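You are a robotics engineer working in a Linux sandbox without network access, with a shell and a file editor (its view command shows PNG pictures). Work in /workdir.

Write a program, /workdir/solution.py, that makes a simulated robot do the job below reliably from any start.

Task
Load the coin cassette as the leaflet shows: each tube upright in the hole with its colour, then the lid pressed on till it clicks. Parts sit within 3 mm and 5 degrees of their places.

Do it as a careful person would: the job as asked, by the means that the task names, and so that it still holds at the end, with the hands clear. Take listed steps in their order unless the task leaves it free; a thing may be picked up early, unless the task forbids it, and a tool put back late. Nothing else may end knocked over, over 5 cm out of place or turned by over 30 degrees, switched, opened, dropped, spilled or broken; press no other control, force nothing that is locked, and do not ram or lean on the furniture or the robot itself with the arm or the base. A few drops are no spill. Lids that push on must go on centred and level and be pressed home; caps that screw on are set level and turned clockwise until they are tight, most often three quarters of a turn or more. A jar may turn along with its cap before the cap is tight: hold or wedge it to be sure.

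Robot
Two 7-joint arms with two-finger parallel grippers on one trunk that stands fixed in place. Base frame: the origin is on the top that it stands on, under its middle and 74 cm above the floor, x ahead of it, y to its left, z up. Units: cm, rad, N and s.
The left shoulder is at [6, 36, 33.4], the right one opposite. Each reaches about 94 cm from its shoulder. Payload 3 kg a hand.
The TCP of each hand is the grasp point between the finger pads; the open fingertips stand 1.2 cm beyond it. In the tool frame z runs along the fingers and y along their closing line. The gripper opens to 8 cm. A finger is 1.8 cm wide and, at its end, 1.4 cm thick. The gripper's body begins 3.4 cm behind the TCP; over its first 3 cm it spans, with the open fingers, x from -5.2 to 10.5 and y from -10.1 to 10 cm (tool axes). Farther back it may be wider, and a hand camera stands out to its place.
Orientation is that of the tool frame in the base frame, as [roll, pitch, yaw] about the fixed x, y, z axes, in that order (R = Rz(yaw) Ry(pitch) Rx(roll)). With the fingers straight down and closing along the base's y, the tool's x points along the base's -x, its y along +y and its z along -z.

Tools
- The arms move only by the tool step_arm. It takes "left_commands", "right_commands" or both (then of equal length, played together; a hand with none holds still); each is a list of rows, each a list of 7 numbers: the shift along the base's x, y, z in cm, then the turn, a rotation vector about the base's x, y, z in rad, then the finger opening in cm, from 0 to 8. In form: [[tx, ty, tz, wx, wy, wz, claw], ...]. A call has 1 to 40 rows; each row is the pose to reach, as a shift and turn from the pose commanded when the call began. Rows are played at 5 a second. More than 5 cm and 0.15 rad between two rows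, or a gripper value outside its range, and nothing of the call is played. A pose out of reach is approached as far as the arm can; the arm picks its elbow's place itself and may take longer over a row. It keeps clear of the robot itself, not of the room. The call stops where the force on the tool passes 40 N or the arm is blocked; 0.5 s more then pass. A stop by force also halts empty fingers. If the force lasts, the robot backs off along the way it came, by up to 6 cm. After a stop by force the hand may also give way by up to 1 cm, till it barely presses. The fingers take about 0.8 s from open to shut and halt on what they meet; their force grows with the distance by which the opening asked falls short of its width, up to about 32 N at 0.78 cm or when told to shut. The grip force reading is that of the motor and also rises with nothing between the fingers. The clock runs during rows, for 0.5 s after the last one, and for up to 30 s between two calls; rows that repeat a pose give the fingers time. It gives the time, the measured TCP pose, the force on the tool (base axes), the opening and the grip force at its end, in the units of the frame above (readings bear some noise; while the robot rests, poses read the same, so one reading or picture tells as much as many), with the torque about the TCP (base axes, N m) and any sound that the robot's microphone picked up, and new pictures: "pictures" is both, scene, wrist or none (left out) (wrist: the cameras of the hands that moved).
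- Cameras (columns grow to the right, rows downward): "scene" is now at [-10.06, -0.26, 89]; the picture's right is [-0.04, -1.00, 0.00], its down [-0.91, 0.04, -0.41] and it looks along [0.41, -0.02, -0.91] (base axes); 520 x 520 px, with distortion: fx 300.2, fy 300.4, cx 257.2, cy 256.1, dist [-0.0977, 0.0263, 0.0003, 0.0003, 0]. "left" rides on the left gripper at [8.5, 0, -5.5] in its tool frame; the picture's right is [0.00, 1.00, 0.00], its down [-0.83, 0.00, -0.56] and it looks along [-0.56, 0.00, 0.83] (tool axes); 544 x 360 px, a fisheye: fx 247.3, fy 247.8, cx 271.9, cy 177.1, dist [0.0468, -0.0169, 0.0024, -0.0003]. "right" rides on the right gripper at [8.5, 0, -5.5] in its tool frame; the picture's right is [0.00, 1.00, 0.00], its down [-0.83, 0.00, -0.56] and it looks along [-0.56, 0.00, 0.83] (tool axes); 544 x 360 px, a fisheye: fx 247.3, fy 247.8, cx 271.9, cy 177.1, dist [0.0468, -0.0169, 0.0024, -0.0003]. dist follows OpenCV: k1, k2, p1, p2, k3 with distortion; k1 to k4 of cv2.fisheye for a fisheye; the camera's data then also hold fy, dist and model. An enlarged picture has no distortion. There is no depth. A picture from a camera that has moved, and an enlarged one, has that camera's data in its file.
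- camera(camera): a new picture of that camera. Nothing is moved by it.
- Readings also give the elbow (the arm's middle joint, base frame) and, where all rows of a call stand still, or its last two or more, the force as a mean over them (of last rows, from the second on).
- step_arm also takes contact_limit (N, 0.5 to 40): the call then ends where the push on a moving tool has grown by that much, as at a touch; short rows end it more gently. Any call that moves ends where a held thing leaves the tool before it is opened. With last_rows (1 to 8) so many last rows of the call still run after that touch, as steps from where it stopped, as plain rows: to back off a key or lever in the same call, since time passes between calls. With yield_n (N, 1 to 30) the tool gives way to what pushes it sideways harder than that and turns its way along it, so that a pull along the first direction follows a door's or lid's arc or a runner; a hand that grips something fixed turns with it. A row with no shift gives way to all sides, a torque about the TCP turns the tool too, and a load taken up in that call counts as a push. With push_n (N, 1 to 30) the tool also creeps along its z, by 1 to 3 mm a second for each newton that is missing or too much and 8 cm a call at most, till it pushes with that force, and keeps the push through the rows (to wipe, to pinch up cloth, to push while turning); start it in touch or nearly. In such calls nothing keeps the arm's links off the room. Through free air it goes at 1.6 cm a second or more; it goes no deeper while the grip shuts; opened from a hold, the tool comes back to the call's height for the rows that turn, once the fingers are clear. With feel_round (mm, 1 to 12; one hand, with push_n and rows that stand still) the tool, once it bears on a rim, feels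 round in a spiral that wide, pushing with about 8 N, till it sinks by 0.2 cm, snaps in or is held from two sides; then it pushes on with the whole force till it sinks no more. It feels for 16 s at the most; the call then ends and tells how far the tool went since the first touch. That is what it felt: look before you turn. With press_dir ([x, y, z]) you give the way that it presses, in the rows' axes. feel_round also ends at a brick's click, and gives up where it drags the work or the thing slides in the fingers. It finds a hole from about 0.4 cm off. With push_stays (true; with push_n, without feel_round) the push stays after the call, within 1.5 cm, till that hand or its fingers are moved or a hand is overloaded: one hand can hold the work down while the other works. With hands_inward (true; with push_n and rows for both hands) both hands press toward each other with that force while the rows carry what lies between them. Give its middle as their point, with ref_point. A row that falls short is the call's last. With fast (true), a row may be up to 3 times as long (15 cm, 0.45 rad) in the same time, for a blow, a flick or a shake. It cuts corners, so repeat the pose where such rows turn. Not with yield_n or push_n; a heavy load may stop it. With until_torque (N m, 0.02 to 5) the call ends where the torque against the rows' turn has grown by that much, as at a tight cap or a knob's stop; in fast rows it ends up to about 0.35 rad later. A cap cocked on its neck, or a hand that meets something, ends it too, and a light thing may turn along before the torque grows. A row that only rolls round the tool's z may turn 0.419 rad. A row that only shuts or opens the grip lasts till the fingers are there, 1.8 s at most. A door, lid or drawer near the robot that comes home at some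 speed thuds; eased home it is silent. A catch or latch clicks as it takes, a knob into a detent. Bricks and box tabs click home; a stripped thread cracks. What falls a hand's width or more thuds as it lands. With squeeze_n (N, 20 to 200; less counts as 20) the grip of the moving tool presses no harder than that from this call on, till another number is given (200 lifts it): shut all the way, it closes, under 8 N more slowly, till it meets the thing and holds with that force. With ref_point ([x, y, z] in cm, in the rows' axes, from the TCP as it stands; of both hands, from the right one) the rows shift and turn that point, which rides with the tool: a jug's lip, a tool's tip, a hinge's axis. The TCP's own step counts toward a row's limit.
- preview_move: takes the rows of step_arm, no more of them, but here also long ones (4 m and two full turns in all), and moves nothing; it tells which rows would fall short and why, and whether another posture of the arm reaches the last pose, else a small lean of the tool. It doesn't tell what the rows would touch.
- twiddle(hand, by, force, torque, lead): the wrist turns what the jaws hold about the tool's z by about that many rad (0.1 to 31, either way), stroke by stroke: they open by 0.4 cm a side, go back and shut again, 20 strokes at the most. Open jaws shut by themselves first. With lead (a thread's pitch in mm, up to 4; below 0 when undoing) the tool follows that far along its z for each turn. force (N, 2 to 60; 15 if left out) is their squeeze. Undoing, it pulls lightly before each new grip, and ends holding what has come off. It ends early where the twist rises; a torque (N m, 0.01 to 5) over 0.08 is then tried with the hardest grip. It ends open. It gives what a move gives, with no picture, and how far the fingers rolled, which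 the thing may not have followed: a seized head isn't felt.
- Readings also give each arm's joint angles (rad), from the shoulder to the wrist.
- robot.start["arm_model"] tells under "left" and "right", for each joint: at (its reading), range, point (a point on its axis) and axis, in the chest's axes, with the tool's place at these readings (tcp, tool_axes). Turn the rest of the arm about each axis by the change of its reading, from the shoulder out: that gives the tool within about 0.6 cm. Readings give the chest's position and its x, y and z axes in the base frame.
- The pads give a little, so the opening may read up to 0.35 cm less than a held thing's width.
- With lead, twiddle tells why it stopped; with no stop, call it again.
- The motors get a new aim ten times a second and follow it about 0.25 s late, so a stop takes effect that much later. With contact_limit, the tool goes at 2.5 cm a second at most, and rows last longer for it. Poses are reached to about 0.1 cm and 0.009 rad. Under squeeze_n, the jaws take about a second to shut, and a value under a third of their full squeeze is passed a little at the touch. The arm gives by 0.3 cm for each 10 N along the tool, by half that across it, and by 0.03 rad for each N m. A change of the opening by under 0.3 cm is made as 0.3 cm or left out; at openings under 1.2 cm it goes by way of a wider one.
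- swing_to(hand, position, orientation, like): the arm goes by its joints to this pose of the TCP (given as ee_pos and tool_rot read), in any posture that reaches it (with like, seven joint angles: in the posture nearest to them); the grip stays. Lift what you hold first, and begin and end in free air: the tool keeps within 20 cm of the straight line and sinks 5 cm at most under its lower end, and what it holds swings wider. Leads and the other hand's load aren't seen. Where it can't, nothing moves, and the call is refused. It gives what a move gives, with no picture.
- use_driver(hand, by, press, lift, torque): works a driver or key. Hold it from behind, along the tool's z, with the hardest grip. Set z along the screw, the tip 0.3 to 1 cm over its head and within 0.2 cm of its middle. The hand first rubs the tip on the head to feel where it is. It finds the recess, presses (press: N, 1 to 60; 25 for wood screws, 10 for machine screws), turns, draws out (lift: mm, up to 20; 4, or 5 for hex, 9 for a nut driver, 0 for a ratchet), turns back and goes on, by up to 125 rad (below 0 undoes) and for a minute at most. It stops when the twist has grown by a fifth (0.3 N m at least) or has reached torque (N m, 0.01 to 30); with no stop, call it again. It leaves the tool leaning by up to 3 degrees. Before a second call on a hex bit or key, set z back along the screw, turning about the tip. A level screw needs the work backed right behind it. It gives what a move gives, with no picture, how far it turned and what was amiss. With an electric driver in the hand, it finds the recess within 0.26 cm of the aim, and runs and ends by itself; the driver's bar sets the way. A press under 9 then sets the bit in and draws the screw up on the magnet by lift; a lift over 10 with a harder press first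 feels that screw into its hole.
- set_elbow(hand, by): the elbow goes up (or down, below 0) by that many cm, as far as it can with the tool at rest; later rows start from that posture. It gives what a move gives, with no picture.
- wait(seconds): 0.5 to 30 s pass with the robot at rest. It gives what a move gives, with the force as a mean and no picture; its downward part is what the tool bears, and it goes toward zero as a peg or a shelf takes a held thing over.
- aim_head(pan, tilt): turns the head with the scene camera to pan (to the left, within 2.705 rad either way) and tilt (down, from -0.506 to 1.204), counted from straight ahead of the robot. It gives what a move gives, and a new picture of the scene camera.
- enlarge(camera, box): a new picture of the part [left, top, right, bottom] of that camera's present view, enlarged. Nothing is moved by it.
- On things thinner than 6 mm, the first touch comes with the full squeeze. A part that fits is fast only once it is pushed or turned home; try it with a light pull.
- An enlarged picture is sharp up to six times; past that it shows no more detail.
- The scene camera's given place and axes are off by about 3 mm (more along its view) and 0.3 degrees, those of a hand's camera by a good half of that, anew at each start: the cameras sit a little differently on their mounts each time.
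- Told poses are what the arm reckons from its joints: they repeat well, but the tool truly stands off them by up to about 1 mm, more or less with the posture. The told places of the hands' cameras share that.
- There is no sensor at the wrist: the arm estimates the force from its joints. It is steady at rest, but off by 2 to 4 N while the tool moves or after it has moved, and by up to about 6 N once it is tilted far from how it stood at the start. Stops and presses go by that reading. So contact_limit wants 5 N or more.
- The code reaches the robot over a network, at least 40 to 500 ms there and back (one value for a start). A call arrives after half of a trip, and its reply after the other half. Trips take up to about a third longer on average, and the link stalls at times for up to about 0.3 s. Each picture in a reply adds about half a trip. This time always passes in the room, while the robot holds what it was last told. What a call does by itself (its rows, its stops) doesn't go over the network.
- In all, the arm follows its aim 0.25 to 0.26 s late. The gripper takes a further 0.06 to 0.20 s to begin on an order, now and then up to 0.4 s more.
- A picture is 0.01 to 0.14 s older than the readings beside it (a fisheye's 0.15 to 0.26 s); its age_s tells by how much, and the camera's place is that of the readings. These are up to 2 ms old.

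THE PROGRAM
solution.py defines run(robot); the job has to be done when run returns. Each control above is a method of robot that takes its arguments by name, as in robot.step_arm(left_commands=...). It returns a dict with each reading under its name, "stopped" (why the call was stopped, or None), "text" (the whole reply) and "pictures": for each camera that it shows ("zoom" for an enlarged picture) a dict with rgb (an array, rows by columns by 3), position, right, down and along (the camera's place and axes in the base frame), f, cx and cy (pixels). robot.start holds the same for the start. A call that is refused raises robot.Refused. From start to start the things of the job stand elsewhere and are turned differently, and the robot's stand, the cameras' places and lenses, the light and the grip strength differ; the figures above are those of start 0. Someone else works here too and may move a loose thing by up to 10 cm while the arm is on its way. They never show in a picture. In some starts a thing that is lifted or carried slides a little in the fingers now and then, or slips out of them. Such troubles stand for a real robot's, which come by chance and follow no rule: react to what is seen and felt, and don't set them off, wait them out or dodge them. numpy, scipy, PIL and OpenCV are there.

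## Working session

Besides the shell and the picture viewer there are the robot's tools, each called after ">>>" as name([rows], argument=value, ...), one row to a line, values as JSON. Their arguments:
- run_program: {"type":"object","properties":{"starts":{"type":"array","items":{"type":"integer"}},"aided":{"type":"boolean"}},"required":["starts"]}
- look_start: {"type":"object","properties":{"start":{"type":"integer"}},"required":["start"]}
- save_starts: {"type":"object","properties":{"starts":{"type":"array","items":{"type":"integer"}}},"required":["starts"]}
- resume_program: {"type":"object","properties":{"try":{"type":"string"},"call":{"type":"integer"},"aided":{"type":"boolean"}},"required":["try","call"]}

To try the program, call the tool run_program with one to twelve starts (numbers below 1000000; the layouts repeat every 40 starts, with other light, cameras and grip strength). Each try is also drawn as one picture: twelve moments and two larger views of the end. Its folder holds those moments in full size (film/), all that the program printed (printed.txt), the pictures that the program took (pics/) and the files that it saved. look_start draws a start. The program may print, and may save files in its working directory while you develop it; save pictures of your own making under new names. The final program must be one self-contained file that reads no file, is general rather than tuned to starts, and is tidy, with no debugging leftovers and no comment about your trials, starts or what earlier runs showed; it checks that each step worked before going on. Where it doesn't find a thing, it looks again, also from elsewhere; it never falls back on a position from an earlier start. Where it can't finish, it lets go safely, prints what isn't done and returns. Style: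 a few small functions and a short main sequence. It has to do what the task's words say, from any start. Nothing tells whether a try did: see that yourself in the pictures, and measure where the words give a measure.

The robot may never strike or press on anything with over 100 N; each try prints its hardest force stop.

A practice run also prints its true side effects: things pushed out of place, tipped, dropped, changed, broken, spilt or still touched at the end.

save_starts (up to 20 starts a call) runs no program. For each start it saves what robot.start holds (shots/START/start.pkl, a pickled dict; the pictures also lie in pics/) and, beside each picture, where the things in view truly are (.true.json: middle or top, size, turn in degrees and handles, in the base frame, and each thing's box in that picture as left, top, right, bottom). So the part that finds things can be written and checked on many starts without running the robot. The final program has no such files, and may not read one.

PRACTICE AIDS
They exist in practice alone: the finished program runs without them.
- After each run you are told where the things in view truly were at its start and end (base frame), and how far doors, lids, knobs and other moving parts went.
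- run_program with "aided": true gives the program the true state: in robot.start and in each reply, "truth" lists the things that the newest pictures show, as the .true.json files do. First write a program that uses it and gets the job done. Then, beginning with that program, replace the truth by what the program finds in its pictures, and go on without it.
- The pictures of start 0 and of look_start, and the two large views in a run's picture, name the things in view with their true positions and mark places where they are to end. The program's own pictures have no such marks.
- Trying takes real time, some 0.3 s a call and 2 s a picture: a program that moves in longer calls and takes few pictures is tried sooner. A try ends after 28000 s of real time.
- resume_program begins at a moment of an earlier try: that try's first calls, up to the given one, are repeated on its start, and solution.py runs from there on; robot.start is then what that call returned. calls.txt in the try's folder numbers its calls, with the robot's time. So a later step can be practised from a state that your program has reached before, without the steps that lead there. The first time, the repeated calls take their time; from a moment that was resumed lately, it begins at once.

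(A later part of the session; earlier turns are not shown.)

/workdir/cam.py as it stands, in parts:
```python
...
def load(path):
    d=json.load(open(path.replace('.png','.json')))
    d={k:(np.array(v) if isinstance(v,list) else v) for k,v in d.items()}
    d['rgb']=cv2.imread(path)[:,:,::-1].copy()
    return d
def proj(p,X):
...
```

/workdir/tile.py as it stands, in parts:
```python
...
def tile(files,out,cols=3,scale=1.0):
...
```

View /workdir/v/a.png

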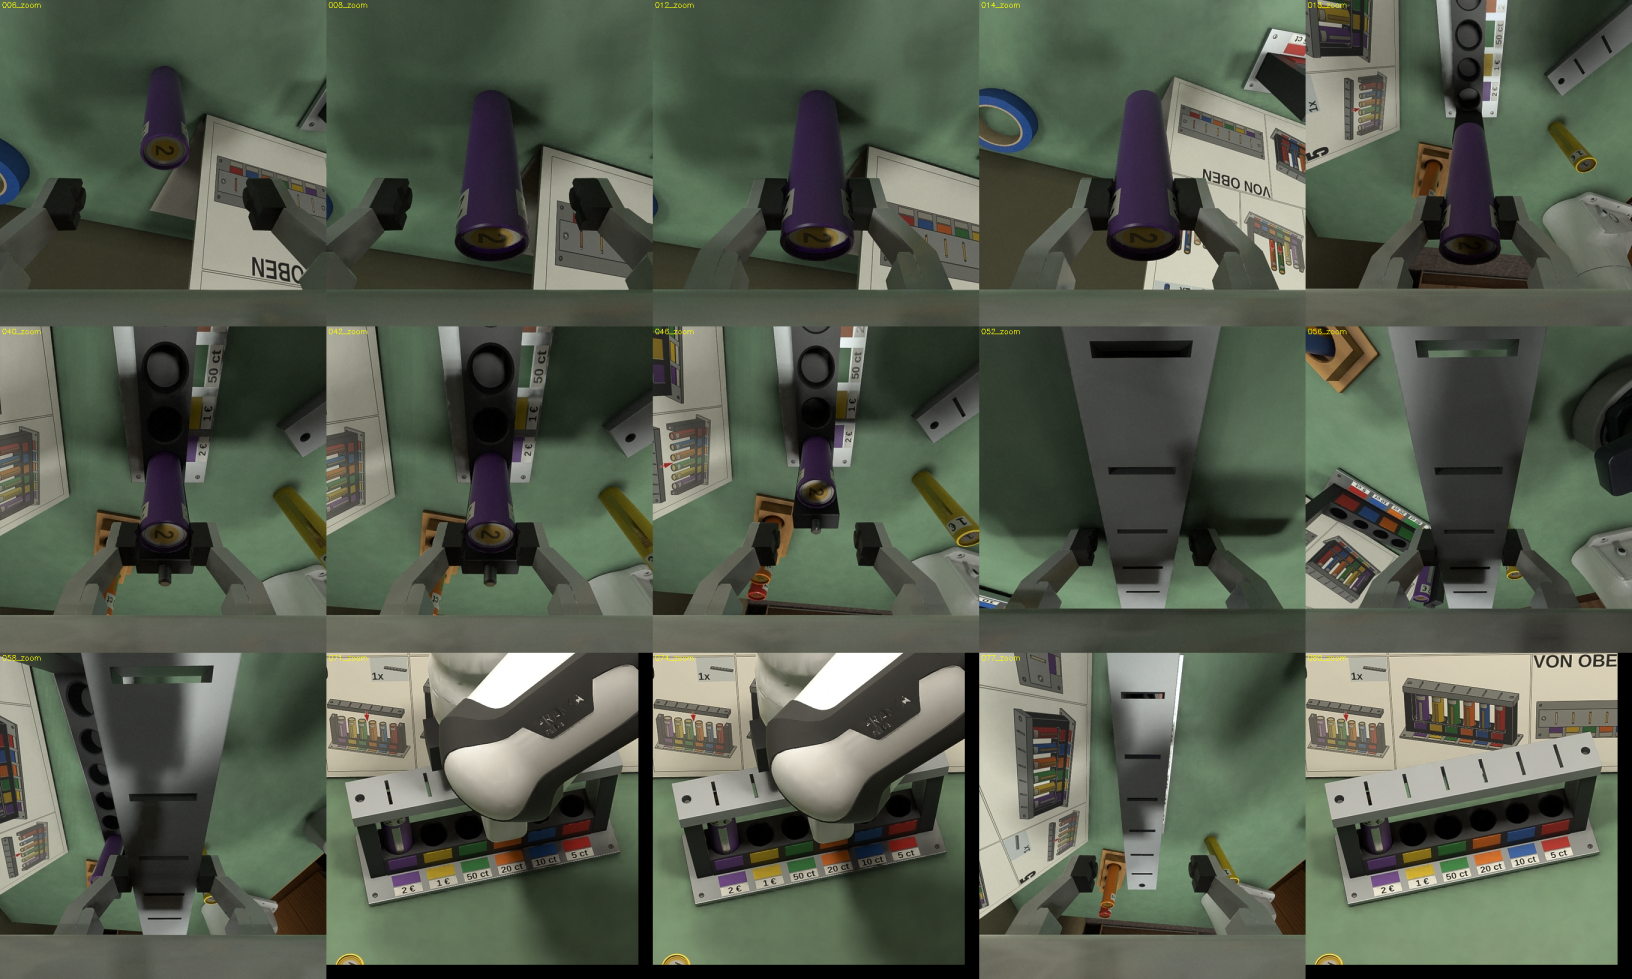

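View /workdir/v/b.png

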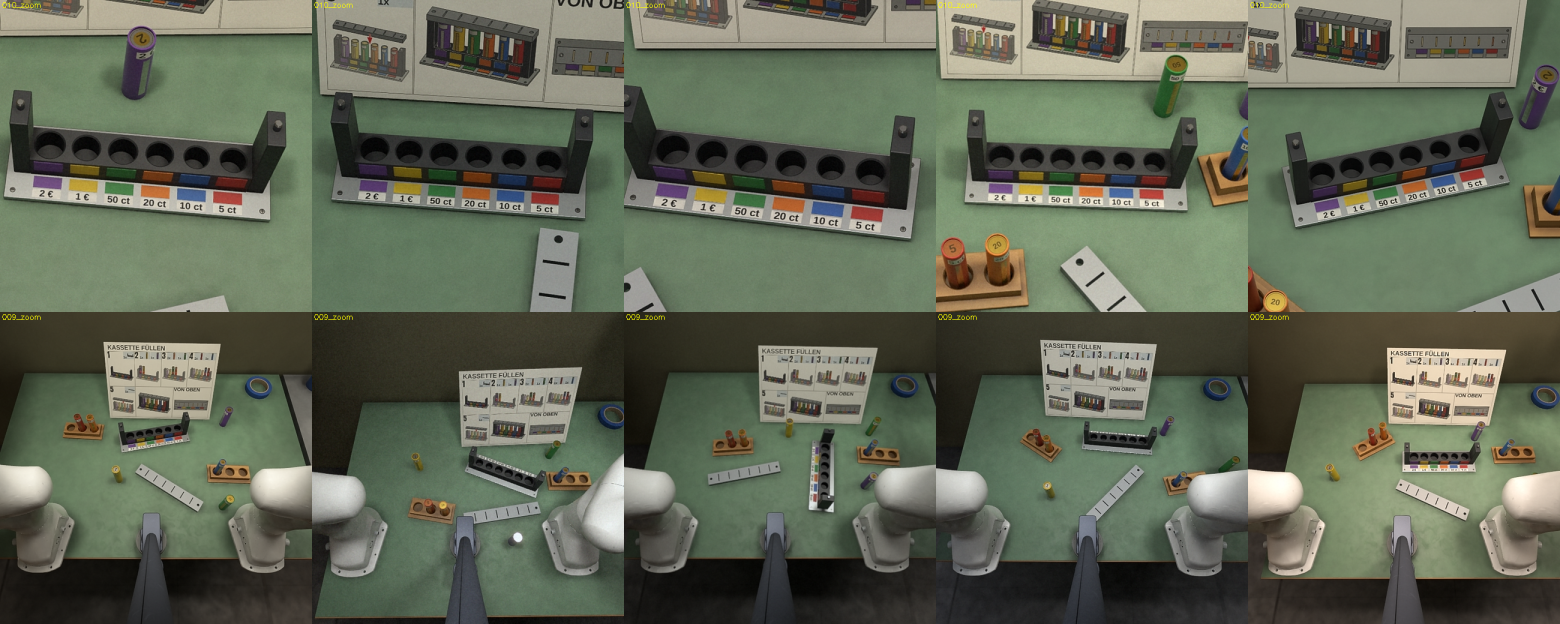

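```bash
cd /workdir && ls && cat base.py && cat exp5.py && cat cam.py && cat tile.py
```

```text
base.py
bundle.py
cam.py
exp1.py
exp2.py
exp3.py
exp4.py
exp5.py
mont.py
pics
runs
shots
solution.py
start0
tile.py
v
import numpy as np, pickle, json, cv2
from scipy.spatial.transform import Rotation as Rot
def down(yaw):
    """tool x points along yaw"""
    c,s=np.cos(yaw),np.sin(yaw)
    return np.array([[c,s,0],[s,-c,0],[0,0,-1.]])
class Rig:
    def __init__(s,robot):
        s.r=robot; s.st=dict(robot.start); s.claw={h:8.0 for h in('left','right')}
    def pose(s,h):
        return np.array(s.st[h+'_ee_pos'],float),Rot.from_euler('xyz',s.st[h+'_tool_rot']).as_matrix()
    def call(s,name,**k):
        r=getattr(s.r,name)(**k)
        s.st.update({a:b for a,b in r.items() if a not in('pictures',)})
        return r
    def rows(s,h,p,R,claw=None,step=4.,turn=.12,w=None):
        p0,R0=s.pose(h)
        d=np.array(p)-p0
        if w is None: w=Rot.from_matrix(R@R0.T).as_rotvec()
        n=int(max(1,np.ceil(np.linalg.norm(d)/step),np.ceil(np.linalg.norm(w)/turn)))
        if claw is not None: s.claw[h]=claw
        return [[*(d*k/n),*(w*k/n),s.claw[h]] for k in range(1,n+1)]
    def go(s,h,p,R=None,claw=None,step=4.,turn=.12,hold=0,**k):
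        if R is None: R=s.pose(h)[1]
        rows=s.rows(h,p,R,claw,step,turn); rows+=[rows[-1]]*hold
        r=s.call('step_arm',**{h+'_commands':[[float(x) for x in r] for r in rows]},**k)
        q,Q=s.pose(h)
        print(h,'go',np.round(p,2),'err',np.round(q-p,2),np.round(Rot.from_matrix(Q@R.T).as_rotvec(),3),'F',r[h+'_force'],'T',r[h+'_torque'],'w',r[h+'_width'],r[h+'_grip_force'],'q',r[h+'_joint angles'],r['stopped'])
        return r
def proj(p,X):
    c=(np.asarray(X,float)-p['position'])@np.array([p['right'],p['down'],p['along']]).T
    u,v=c[...,0]/c[...,2],c[...,1]/c[...,2];k=p['dist'];r2=u*u+v*v;g=1+k[0]*r2+k[1]*r2**2
    return np.stack([p['f']*u*g+p['cx'],p['fy']*v*g+p['cy']],-1)
def run(robot):
    g=Rig(robot)
    T=Rot.from_euler('y',.52).as_matrix()
    for h,s in(('left',1),('right',-1)):
        p=g.pose(h)[0]; g.go(h,[p[0],p[1],42]); g.go(h,[40,55*s,40],down(np.pi)@T)
    r=g.call('aim_head',pan=0,tilt=1.1); P=r['pictures']['scene']; truth=r['truth']
    for h in('left','right'): truth+=g.call('camera',camera=h)['truth']
    truth={(t['name'],tuple(t['centre'])):t for t in truth}
    json.dump(list(truth.values()),open('truth.json','w'))
    def zoom(X,m=0):
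        uv=proj(P,X); lo,hi=uv.min(0)-m,uv.max(0)+m; c=(lo+hi)/2; s=max((hi-lo).max()/2,43)
        robot.enlarge(camera='scene',box=[float(np.clip(v,0,520)) for v in(*(c-s),*(c+s))])
    zoom([[0,50,0],[0,-52,0],[65,50,0],[65,-52,0]])
    for t in truth.values():
        c=np.array(t['centre'])
        if t['name']=='cassette frame' or t['tilt']: zoom([c+[15,15,0],c-[15,15,0]] if not t['tilt'] else [c])
import numpy as np, json, cv2
def load(path):
    d=json.load(open(path.replace('.png','.json')))
    d={k:(np.array(v) if isinstance(v,list) else v) for k,v in d.items()}
    d['rgb']=cv2.imread(path)[:,:,::-1].copy()
    return d
def proj(p,X):
    X=np.asarray(X,float); A=np.array([p['right'],p['down'],p['along']])
    c=(X-p['position'])@A.T
    x,y,z=c[...,0],c[...,1],c[...,2]
    m=p.get('model'); k=p.get('dist')
    if m=='fisheye':
        r=np.hypot(x,y)+1e-9; t=np.arctan2(r,z); td=t*(1+k[0]*t**2+k[1]*t**4+k[2]*t**6+k[3]*t**8)
        u,v=x/r*td,y/r*td
    else:
        u,v=x/z,y/z
        if m=='radial':
            r2=u*u+v*v; g=1+k[0]*r2+k[1]*r2**2+k[4]*r2**3
            u,v=u*g+2*k[2]*u*v+k[3]*(r2+2*u*u), v*g+k[2]*(r2+2*v*v)+2*k[3]*u*v
    return np.stack([p['f']*u+p['cx'],p.get('fy',p['f'])*v+p['cy']],-1)
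def ray(p,uv):
    A=np.array([p['right'],p['down'],p['along']])
    d=np.array([(uv[0]-p['cx'])/p['f'],(uv[1]-p['cy'])/p['f'],1])@A
    return d/np.linalg.norm(d)
def tri(obs):
    A=np.zeros((3,3));b=np.zeros(3)
    for p,uv in obs:
        d=ray(p,uv);M=np.eye(3)-np.outer(d,d);A+=M;b+=M@p['position']
    X=np.linalg.solve(A,b)
    return X,[np.round(proj(p,X)-uv,1) for p,uv in obs]
def rect(p,pose,z,xr,yr,res):
    x,y,a=pose;c,s=np.cos(a),np.sin(a)
    U,V=np.meshgrid(np.arange(xr[0],xr[1],res),np.arange(yr[1],yr[0],-res))
    X=np.stack([x+c*U-s*V,y+s*U+c*V,U*0+z],-1)
    uv=proj(p,X).astype(np.float32)
    return cv2.remap(p['rgb'],uv[...,0],uv[...,1],cv2.INTER_LINEAR)
def grid(im,xr,yr,res):
    im=np.ascontiguousarray(im)
    for u in range(int(np.ceil(xr[0])),int(xr[1])+1):
        X=int(round((u-xr[0])/res)); im[::4,min(X,im.shape[1]-1)]=(0,255,255); cv2.putText(im,str(u),(X+2,10),0,0.35,(255,255,0))
    for v in range(int(np.ceil(yr[0])),int(yr[1])+1):
        Y=int(round((yr[1]-v)/res)); im[min(Y,im.shape[0]-1),::4]=(0,255,255); cv2.putText(im,str(v),(2,Y-2),0,0.35,(255,255,0))
    return im
import sys,cv2,numpy as np
def tile(files,out,cols=3,scale=1.0):
    ims=[cv2.imread(f) if isinstance(f,str) else f for f in files]
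    h=max(i.shape[0] for i in ims); w=max(i.shape[1] for i in ims)
    rows=(len(ims)+cols-1)//cols
    M=np.zeros((rows*h,cols*w,3),np.uint8)
    for k,i in enumerate(ims):
        M[k//cols*h:k//cols*h+i.shape[0],k%cols*w:k%cols*w+i.shape[1]]=i
        if isinstance(files[k],str): cv2.putText(M,files[k].split('/')[-1][:-4],(k%cols*w+3,k//cols*h+12),0,0.4,(0,255,255),1)
    if scale!=1: M=cv2.resize(M,None,fx=scale,fy=scale,interpolation=cv2.INTER_AREA if scale<1 else cv2.INTER_CUBIC)
    cv2.imwrite(out,M)
if __name__=='__main__':
    tile(sys.argv[4:],sys.argv[1],int(sys.argv[2]),float(sys.argv[3]))
```

```bash
cd /workdir && cat bundle.py; ls runs runs/009_start4 runs/009_start4/pics; cat runs/009_start4/truth.json | head -c 3000
```

```text
from cam import *
import glob,sys
from scipy.optimize import least_squares
from scipy.spatial.transform import Rotation as Rot
from scipy.ndimage import map_coordinates
def line(a,b,n):
    a,b=np.array(a,float),np.array(b,float); t=(np.arange(n)+.5)/n
    return a+np.outer(t*.9+.05,b-a),np.tile((b-a)/np.linalg.norm(b-a),(n,1))
def rectl(x0,x1,y0,y1,z,nx,ny):
    return [line((x0,y0,z),(x1,y0,z),nx),line((x1,y0,z),(x1,y1,z),ny),line((x1,y1,z),(x0,y1,z),nx),line((x0,y1,z),(x0,y0,z),ny)]
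def circ(x,y,z,r,n):
    t=np.arange(n)*2*np.pi/n
    return np.c_[x+r*np.cos(t),y+r*np.sin(t),z+0*t],np.c_[-np.sin(t),np.cos(t),0*t]
F0=dict(L=14,W=4.4,zp=.5,pitch=3.8,ph=1.5,y0=-2.95,y1=-1.65,yc=.5,bw=1.9,zb=4.0,r0=1.65,r1=1.53,r2=1.58,r3=1.48,r4=1.36,r5=1.42,xi=11.4,xo=13.4,pw=1.9,zt=11.7,xp=12.4,rp=.3,zq=12.85,sx=13.2,sy=3.6)
def frame(d):
    E=rectl(-d['L'],d['L'],-d['W'],d['W'],d['zp'],30,10)
    for k in range(6):
        x=(k-2.5)*d['pitch']
        E+=rectl(x-d['ph'],x+d['ph'],d['y0'],d['y1'],d['zp'],5,3)
        E.append(circ(x,d['yc'],d['zb'],d[f'r{k}'],20))
    E+=rectl(-d['xi'],d['xi'],d['yc']-d['bw'],d['yc']+d['bw'],d['zb'],30,4)
    for s in(-1,1):
        E+=rectl(s*d['xi'],s*d['xo'],d['yc']-d['pw'],d['yc']+d['pw'],d['zt'],5,8)
        E.append(circ(s*d['xp'],d['yc'],d['zq'],d['rp'],10))
        for t in(-1,1):
            E.append(circ(s*d['sx'],t*d['sy'],d['zp'],.3,8))
            for x in('xi','xo'): E.append(line((s*d[x],d['yc']+t*d['pw'],4.5),(s*d[x],d['yc']+t*d['pw'],11.4),8))
    return np.vstack([e[0] for e in E]),np.vstack([e[1] for e in E])
FB=[((-13.3,-1.3,0),(13.3,2.3,3.9)),((11.5,-1.3,0),(13.3,2.3,11.6)),((-13.3,-1.3,0),(-11.5,2.3,11.6))]
L0=dict(L=13.4,W=2.1,z=1.6,pitch=3.8,sw=.15,s0=1.35,s1=1.35,s2=1.35,s3=1.35,s4=1.35,s5=1.35,xp=12.4,rp=.45)
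def lid(d):
    E=rectl(-d['L'],d['L'],-d['W'],d['W'],d['z'],30,8)
    for k in range(6):
        x=(k-2.5)*d['pitch']; E+=rectl(x-d['sw'],x+d['sw'],-d[f's{k}'],d[f's{k}'],d['z'],1,6)
    for s in(-1,1): E.append(circ(s*d['xp'],0,d['z'],d['rp'],14))
    return np.vstack([e[0] for e in E]),np.vstack([e[1] for e in E])
def fix(p,c):
    q=dict(p);A=np.array([p['right'],p['down'],p['along']]);u,_,v=np.linalg.svd(A);A=u@v
    q['position']=p['position']+c[:3]@A; A=Rot.from_rotvec(c[3:]).as_matrix().T@A
    q['right'],q['down'],q['along']=A; return q
def hidden(P,c,boxes):
    h=np.zeros(len(P),bool);d=c-P
    for lo,hi in boxes:
        a=(np.array(lo)-P)/(d+1e-9);b=(np.array(hi)-P)/(d+1e-9)
        t0=np.minimum(a,b).max(1);t1=np.maximum(a,b).min(1);h|=(t1>t0)&(t1>0)&(t0<1)
    return h
def run(files,model,d0,pose,boxes,fixed=()):
    pics=[load(f) for f in files]
    for p in pics: p['g']=cv2.GaussianBlur(np.sqrt(p['rgb'].astype(np.float32)),(0,0),.7)
    keys=[k for k in d0 if k not in fixed];n=len(keys)
    x=np.r_[[d0[k] for k in keys],pose,np.zeros(6),np.zeros(6*len(pics))];x0=x.copy()
    def pts(x):
        P,T=model({**d0,**dict(zip(keys,x))});R=Rot.from_euler('z',x[n+2]).as_matrix();o=np.r_[x[n:n+2],0]
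        return P,P@R.T+o,T@R.T,R,o,[fix(p,x[n+3:n+9]+x[n+9+6*i:n+15+6*i]) for i,p in enumerate(pics)]
    for w in(8,6,4,3,2,2,2):
        P,X,T,R,o,Q=pts(x);M=[]
        for q in Q:
            uv=proj(q,X);t=proj(q,X+.01*T)-uv;t/=np.linalg.norm(t,axis=1)[:,None];N=t[:,::-1]*[1,-1]
            s=np.arange(-w-.5,w+.6,.25);S=uv[:,None]+s[None,:,None]*N[:,None]
            v=sum(np.stack([map_coordinates(q['g'][...,c],((S+k*t[:,None])[...,1],(S+k*t[:,None])[...,0]),order=1) for c in range(3)],-1) for k in(-1,0,1))/3
            G=np.linalg.norm(v[:,4:]-v[:,:-4],axis=2);s=s[2:-2];j=(G*np.exp(-.5*(s/w)**2)).argmax(1)
            ok=(G[np.arange(len(j)),j]>.35)&(j>0)&(j<len(s)-1)&(uv>8).all(1)&(uv<535).all(1)&~hidden(P,(q['position']-o)@R,boxes)
            M.append((ok,uv+s[j][:,None]*N,N))
        def res(x):
            P,X,T,R,o,Q=pts(x)
            return np.concatenate([((proj(q,X[ok])-u[ok])*N[ok]).sum(1) for q,(ok,u,N) in zip(Q,M)]+[(x[:n]-x0[:n])/.3,(x[n+9:].reshape(-1,6)/([.01]*3+[.0003]*3)).ravel()*.3])
        r=least_squares(res,x,loss='soft_l1',f_scale=.3,max_nfev=8,x_scale='jac');x=r.x
    print('median res',np.median(abs(r.fun)));print({k:round(float(v),3) for k,v in zip(keys,x)});print('pose',x[n:n+2],np.degrees(x[n+2]),'cam',x[n+3:n+9].round(4));print(x[n+9:].reshape(-1,6).std(0).round(4))
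    return pts(x)
if __name__=='__main__':
    Z=sorted(glob.glob('runs/007_start0/pics/*zoom.png'))
    D='runs/005_start0/pics/'
    P,X,T,R,o,Q=run(Z[:10]+[D+f'{k:03d}_zoom.png' for k in(9,10,11,13,14,15)],frame,F0,(40.1,-1,np.radians(-79)),FB)
    out=[]
    for q in (Q[4],Q[8],Q[12],Q[14],Q[15],Q[1]):
        im=(255*(q['rgb']/255.)**.6).astype(np.uint8)[:,:,::-1].copy()
        for u in proj(q,X[~hidden(P,(q['position']-o)@R,FB)]): 
            if (abs(u)<2000).all(): cv2.circle(im,tuple(int(round(a*16)) for a in u),16,(0,0,255),-1,cv2.LINE_AA,4)
        out.append(im)
    from tile import tile; tile(out,'v/a.png',3)
    run(Z[10:15]+[D+'019_zoom.png',Z[17]],lid,L0,(18.9,-6.2,np.radians(-123)),[],('z',))
runs:
002_start1
004_start0
005_start0
006_start0
007_start0
008_start0
009_start0
009_start13
009_start14
009_start15
009_start23
009_start24
009_start25
009_start27
009_start29
009_start4
009_start5
009_start7

runs/009_start4:
calls.txt
film
film.png
pics
printed.txt
solution.py
truth.json

runs/009_start4/pics:
000_left.json
000_left.png
000_right.json
000_right.png
000_scene.json
000_scene.png
006_scene.json
006_scene.png
007_left.json
007_left.png
008_right.json
008_right.png
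009_zoom.json
009_zoom.png
010_zoom.json
010_zoom.png
011_zoom.json
011_zoom.png
[{"name": "cassette frame", "centre": [32.1, -8.8, 6.4], "size": [28.0, 8.8, 12.8], "yaw": -95.0, "tilt": 0, "foot_top_z": [0.0, 12.9]}, {"name": "two euro tube", "centre": [42.5, -8.8, 5.3], "size": [2.9, 2.9, 10.5], "yaw": 118.0, "tilt": 0, "foot_top_z": [0.0, 10.5]}, {"name": "one euro tube", "centre": [51.3, 12.7, 1.4], "size": [2.7, 2.7, 10.5], "yaw": -122.0, "tilt": 90, "foot_top_z": [-0.3, 3.0]}, {"name": "fifty cent tube", "centre": [42.4, -32.4, 5.3], "size": [2.8, 2.8, 10.5], "yaw": 103.0, "tilt": 0, "foot_top_z": [0.0, 10.5]}, {"name": "twenty cent tube", "centre": [40.8, 16.7, 6.0], "size": [2.6, 2.6, 10.5], "yaw": -92.0, "tilt": 0, "foot_top_z": [0.7, 11.2]}, {"name": "ten cent tube", "centre": [30.6, -35.8, 6.0], "size": [2.3, 2.3, 10.5], "yaw": -91.0, "tilt": 0, "foot_top_z": [0.7, 11.2]}, {"name": "five cent tube", "centre": [43.2, 20.9, 6.0], "size": [2.5, 2.5, 10.5], "yaw": -103.0, "tilt": 0, "foot_top_z": [0.7, 11.2]}, {"name": "cassette lid", "centre": [13.1, -4.0, 0.8], "size": [26.8, 4.2, 1.6], "yaw": -77.0, "tilt": 0, "foot_top_z": [0.0, 1.6]}, {"name": "tube stand", "centre": [31.3, -40.6, 1.4], "size": [16.0, 7.2, 2.7], "yaw": -82.0, "tilt": 0, "foot_top_z": [0.0, 2.7]}]
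```

```bash
cd /workdir && python tile.py v/a.png 3 1.0 runs/009_start4/pics/009_zoom.png runs/009_start4/pics/007_left.png runs/009_start4/pics/008_right.png runs/009_start4/pics/011_zoom.png runs/009_start13/pics/011_zoom.png runs/009_start25/pics/011_zoom.png
```

```text
(no output)
```

View /workdir/v/a.png

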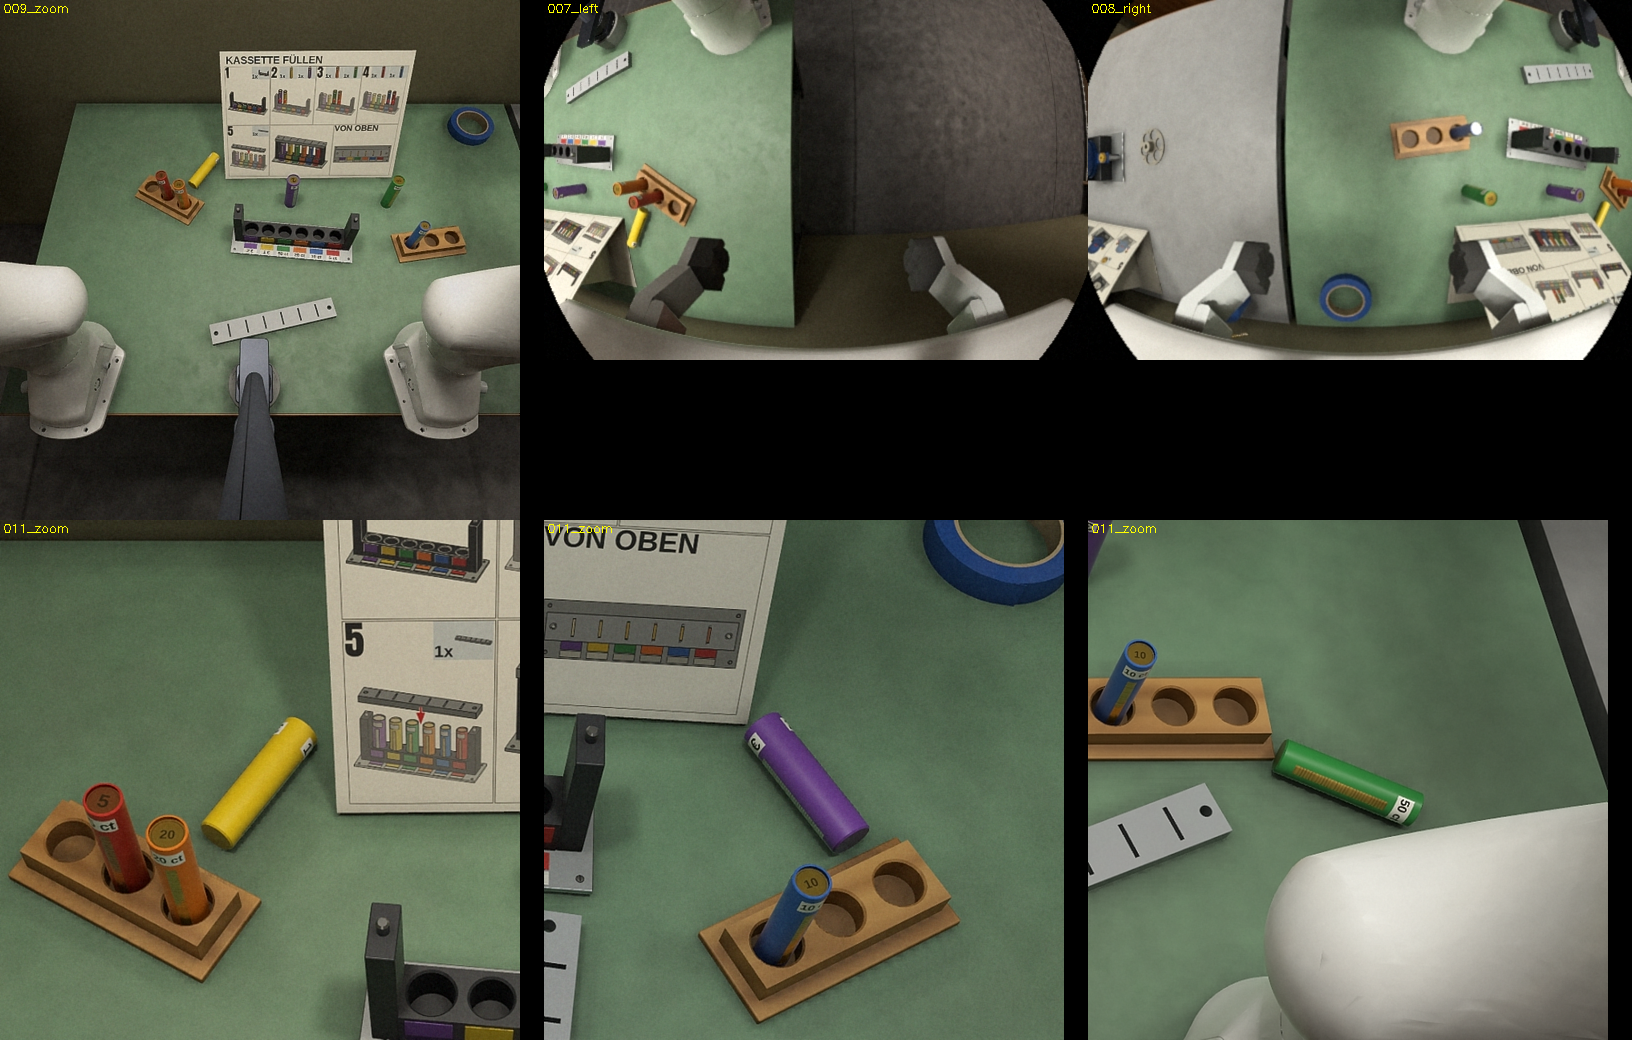

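```bash
cd /workdir
cat > colstat.py <<'E'
from cam import *
import glob
N=['two euro tube','one euro tube','fifty cent tube','twenty cent tube','ten cent tube','five cent tube']
import collections
S=collections.defaultdict(list)
for d in sorted(glob.glob('runs/009_start*')):
    T=json.load(open(d+'/truth.json'))
    for f in('006_scene','007_left','008_right'):
        p=load(f'{d}/pics/{f}.png'); hsv=cv2.cvtColor(p['rgb'].astype(np.float32)/255,cv2.COLOR_RGB2HSV)
        def samp(X):
            uv=proj(p,X).round().astype(int); H,W=hsv.shape[:2]
            ok=(uv[:,0]>20)&(uv[:,0]<W-20)&(uv[:,1]>20)&(uv[:,1]<(H-20 if f[4]=='s' else 230))
            return hsv[uv[ok,1],uv[ok,0]]
        g=np.stack(np.meshgrid(np.arange(10,60,2.),np.arange(-45,45,2.),[0]),-1).reshape(-1,3)
        m=samp(g); m=m[(m[:,0]>70)&(m[:,0]<170)&(m[:,1]>.1)]; mv=np.median(m,0); S['mat'].append(mv); 
        for t in T:
            c=np.array(t['centre']); a=np.radians(t['yaw']); ex=np.array([np.cos(a),np.sin(a),0]); ey=np.array([-ex[1],ex[0],0])
            if t['name'] in N and not t['tilt']:
                s=np.cross([0,0,1],c-p['position']); s/=np.linalg.norm(s)
                X=np.array([c+[0,0,z]+u*s for z in np.linspace(-2,1.5,5) for u in(-.6,0,.6)])
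            elif t['name']=='cassette lid': X=np.array([c+[0,0,.8]+u*ex+v*ey for u in np.arange(-2,3)*3.8 for v in(-1,0,1)])
            elif t['name']=='tube stand': X=np.array([c+[0,0,1.3]+u*ex+v*ey for u in(-2.4,2.4) for v in(-2,-1.5,1.5,2)])
            elif t['name']=='cassette frame': X=np.array([c+[0,0,-4]+u*ex+.4*ey for u in np.arange(-10,10,2)])
            else: continue
            v=samp(X)
            if len(v)>4:
                v[:,2]/=mv[2]; v[:,0]=np.where(v[:,0]>330,v[:,0]-360,v[:,0]); S[t['name']].append(np.median(v,0))
for k,v in S.items():
    v=np.array(v); print(f'{k:18s}',len(v),*[np.percentile(v[:,i],[3,15,50,85,97]).round(2 if i else 0) for i in range(3)])
E
python colstat.py; python - <<'E'
import pickle,numpy as np
s=pickle.load(open('/workdir/shots/0/start.pkl','rb'))
print(s['arm_model']); print({k:(v if k!='rgb' else v.shape) for k,v in s['pictures']['left'].items()})
E
```

```text
mat                36 [ 88.  98. 105. 115. 122.] [0.19 0.2  0.22 0.23 0.24] [0.36 0.47 0.53 0.61 0.66]
cassette frame     35 [ 25.  44.  60. 131. 155.] [0.03 0.05 0.12 0.18 0.23] [0.17 0.19 0.29 0.48 0.53]
two euro tube      21 [112. 252. 273. 283. 287.] [0.07 0.11 0.26 0.35 0.39] [0.42 0.5  0.52 0.61 1.37]
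one euro tube      24 [46. 49. 53. 56. 60.] [0.55 0.58 0.76 0.8  0.85] [0.55 0.63 0.73 0.89 1.1 ]
fifty cent tube    23 [ 59.  87. 100. 120. 122.] [0.04 0.38 0.51 0.57 0.58] [0.47 0.52 0.59 0.71 1.79]
twenty cent tube   30 [18. 23. 27. 32. 35.] [0.59 0.68 0.78 0.86 0.89] [0.56 0.62 0.79 0.91 1.09]
ten cent tube      24 [ 35. 168. 214. 221. 229.] [0.11 0.23 0.37 0.47 0.53] [0.5  0.53 0.57 0.7  1.01]
five cent tube     29 [10. 10. 14. 20. 25.] [0.61 0.71 0.79 0.82 0.84] [0.51 0.55 0.62 0.78 0.98]
cassette lid       35 [ 29.  34.  52. 163. 180.] [0.02 0.03 0.04 0.07 0.11] [1.19 1.24 1.32 1.39 1.54]
tube stand         10 [27. 29. 32. 33. 33.] [0.44 0.46 0.51 0.58 0.6 ] [0.88 0.99 1.17 1.39 1.44]
{'left': {'at': [-0.11938, -0.38415, -0.01728, 2.41972, -0.00681, 1.10532, -0.13212], 'range': [[-2.86234, 2.86234], [-1.72788, 1.72788], [-2.86234, 2.86234], [0.10472, 3.03687], [-2.86234, 2.86234], [-0.57596, 3.12414], [-3.64774, 2.07694]], 'point': [[6.0, 36.0, 0.0], [6.0, 36.0, 0.0], [-5.76, 34.59, 29.3], [1.82, 35.64, 32.39], [39.5, 40.71, 22.55], [39.5, 40.71, 22.55], [48.23, 41.87, 11.85]], 'axis': [[0.0, 0.0, -1.0], [-0.1191, 0.9929, 0.0], [0.3721, 0.0446, -0.9271], [-0.135, 0.9908, -0.0065], [-0.8861, -0.1178, 0.4483], [-0.132, 0.9913, -0.0004], [-0.0006, 0.0003, 1.0]], 'slides': [False, False, False, False, False, False, False], 'tcp': [48.24, 41.87, 1.85], 'tool_axes': [[-1.0, -0.0002, -0.0006], [-0.0002, 1.0, -0.0003], [0.0006, -0.0003, -1.0]]}, 'right': {'at': [0.01204, 0.34872, -0.01274, 1.83923, 0.00559, 0.95365, -0.00349], 'range': [[-2.86234, 2.86234], [-1.72788, 1.72788], [-2.86234, 2.86234], [0.10472, 3.03687], [-2.86234, 2.86234], [-0.57596, 3.12414], [-3.64774, 2.07694]], 'point': [[6.0, -36.0, 0.0], [6.0, -36.0, 0.0], [16.8, -35.87, 29.7], [24.55, -35.88, 26.88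], [60.64, -35.95, 11.39], [60.64, -35.95, 11.39], [69.44, -35.98, 0.69]], 'axis': [[0.0, 0.0, 1.0], [-0.012, 0.9999, 0.0], [0.3417, 0.0041, 0.9398], [0.0, 1.0, -0.0043], [0.8155, -0.0025, -0.5787], [0.0033, 1.0, 0.0002], [0.0, 0.0002, -1.0]], 'slides': [False, False, False, False, False, False, False], 'tcp': [69.44, -35.97, -9.31], 'tool_axes': [[-1.0, -0.0002, 0.0], [-0.0002, 1.0, 0.0002], [0.0, 0.0002, -1.0]]}}
{'position': array([39.87, 41.79, 40.64]), 'right': array([ 4.e-04,  1.e+00, -2.e-04]), 'down': array([ 8.263e-01, -2.000e-04,  5.632e-01]), 'along': array([ 5.632e-01, -4.000e-04, -8.263e-01]), 'f': 247.3, 'cx': 271.9, 'cy': 177.1, 'fy': 247.8, 'dist': array([ 0.0468, -0.0169,  0.0024, -0.0003]), 'model': 'fisheye', 'age_s': 0.24, 'rgb': (360, 544, 3)}
```

```bash
cd /workdir && python - <<'E'
import cv2,numpy as np
from tile import tile
o=[]
for s in (4,15):
    d=f'runs/009_start{s}/pics/'
    a=cv2.imread(d+'006_scene.png')[150:310,210:370]; o.append(cv2.resize(a,None,fx=3,fy=3,interpolation=cv2.INTER_NEAREST))
    a=cv2.imread(d+'009_zoom.png')[150:310,270:430]; o.append(cv2.resize(a,None,fx=3,fy=3,interpolation=cv2.INTER_NEAREST))
    a=cv2.imread(d+'008_right.png')[60:220,360:520]; o.append(cv2.resize(a,None,fx=3,fy=3,interpolation=cv2.INTER_NEAREST))
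tile(o,'v/a.png',3)
E
```

```text
(no output)
```

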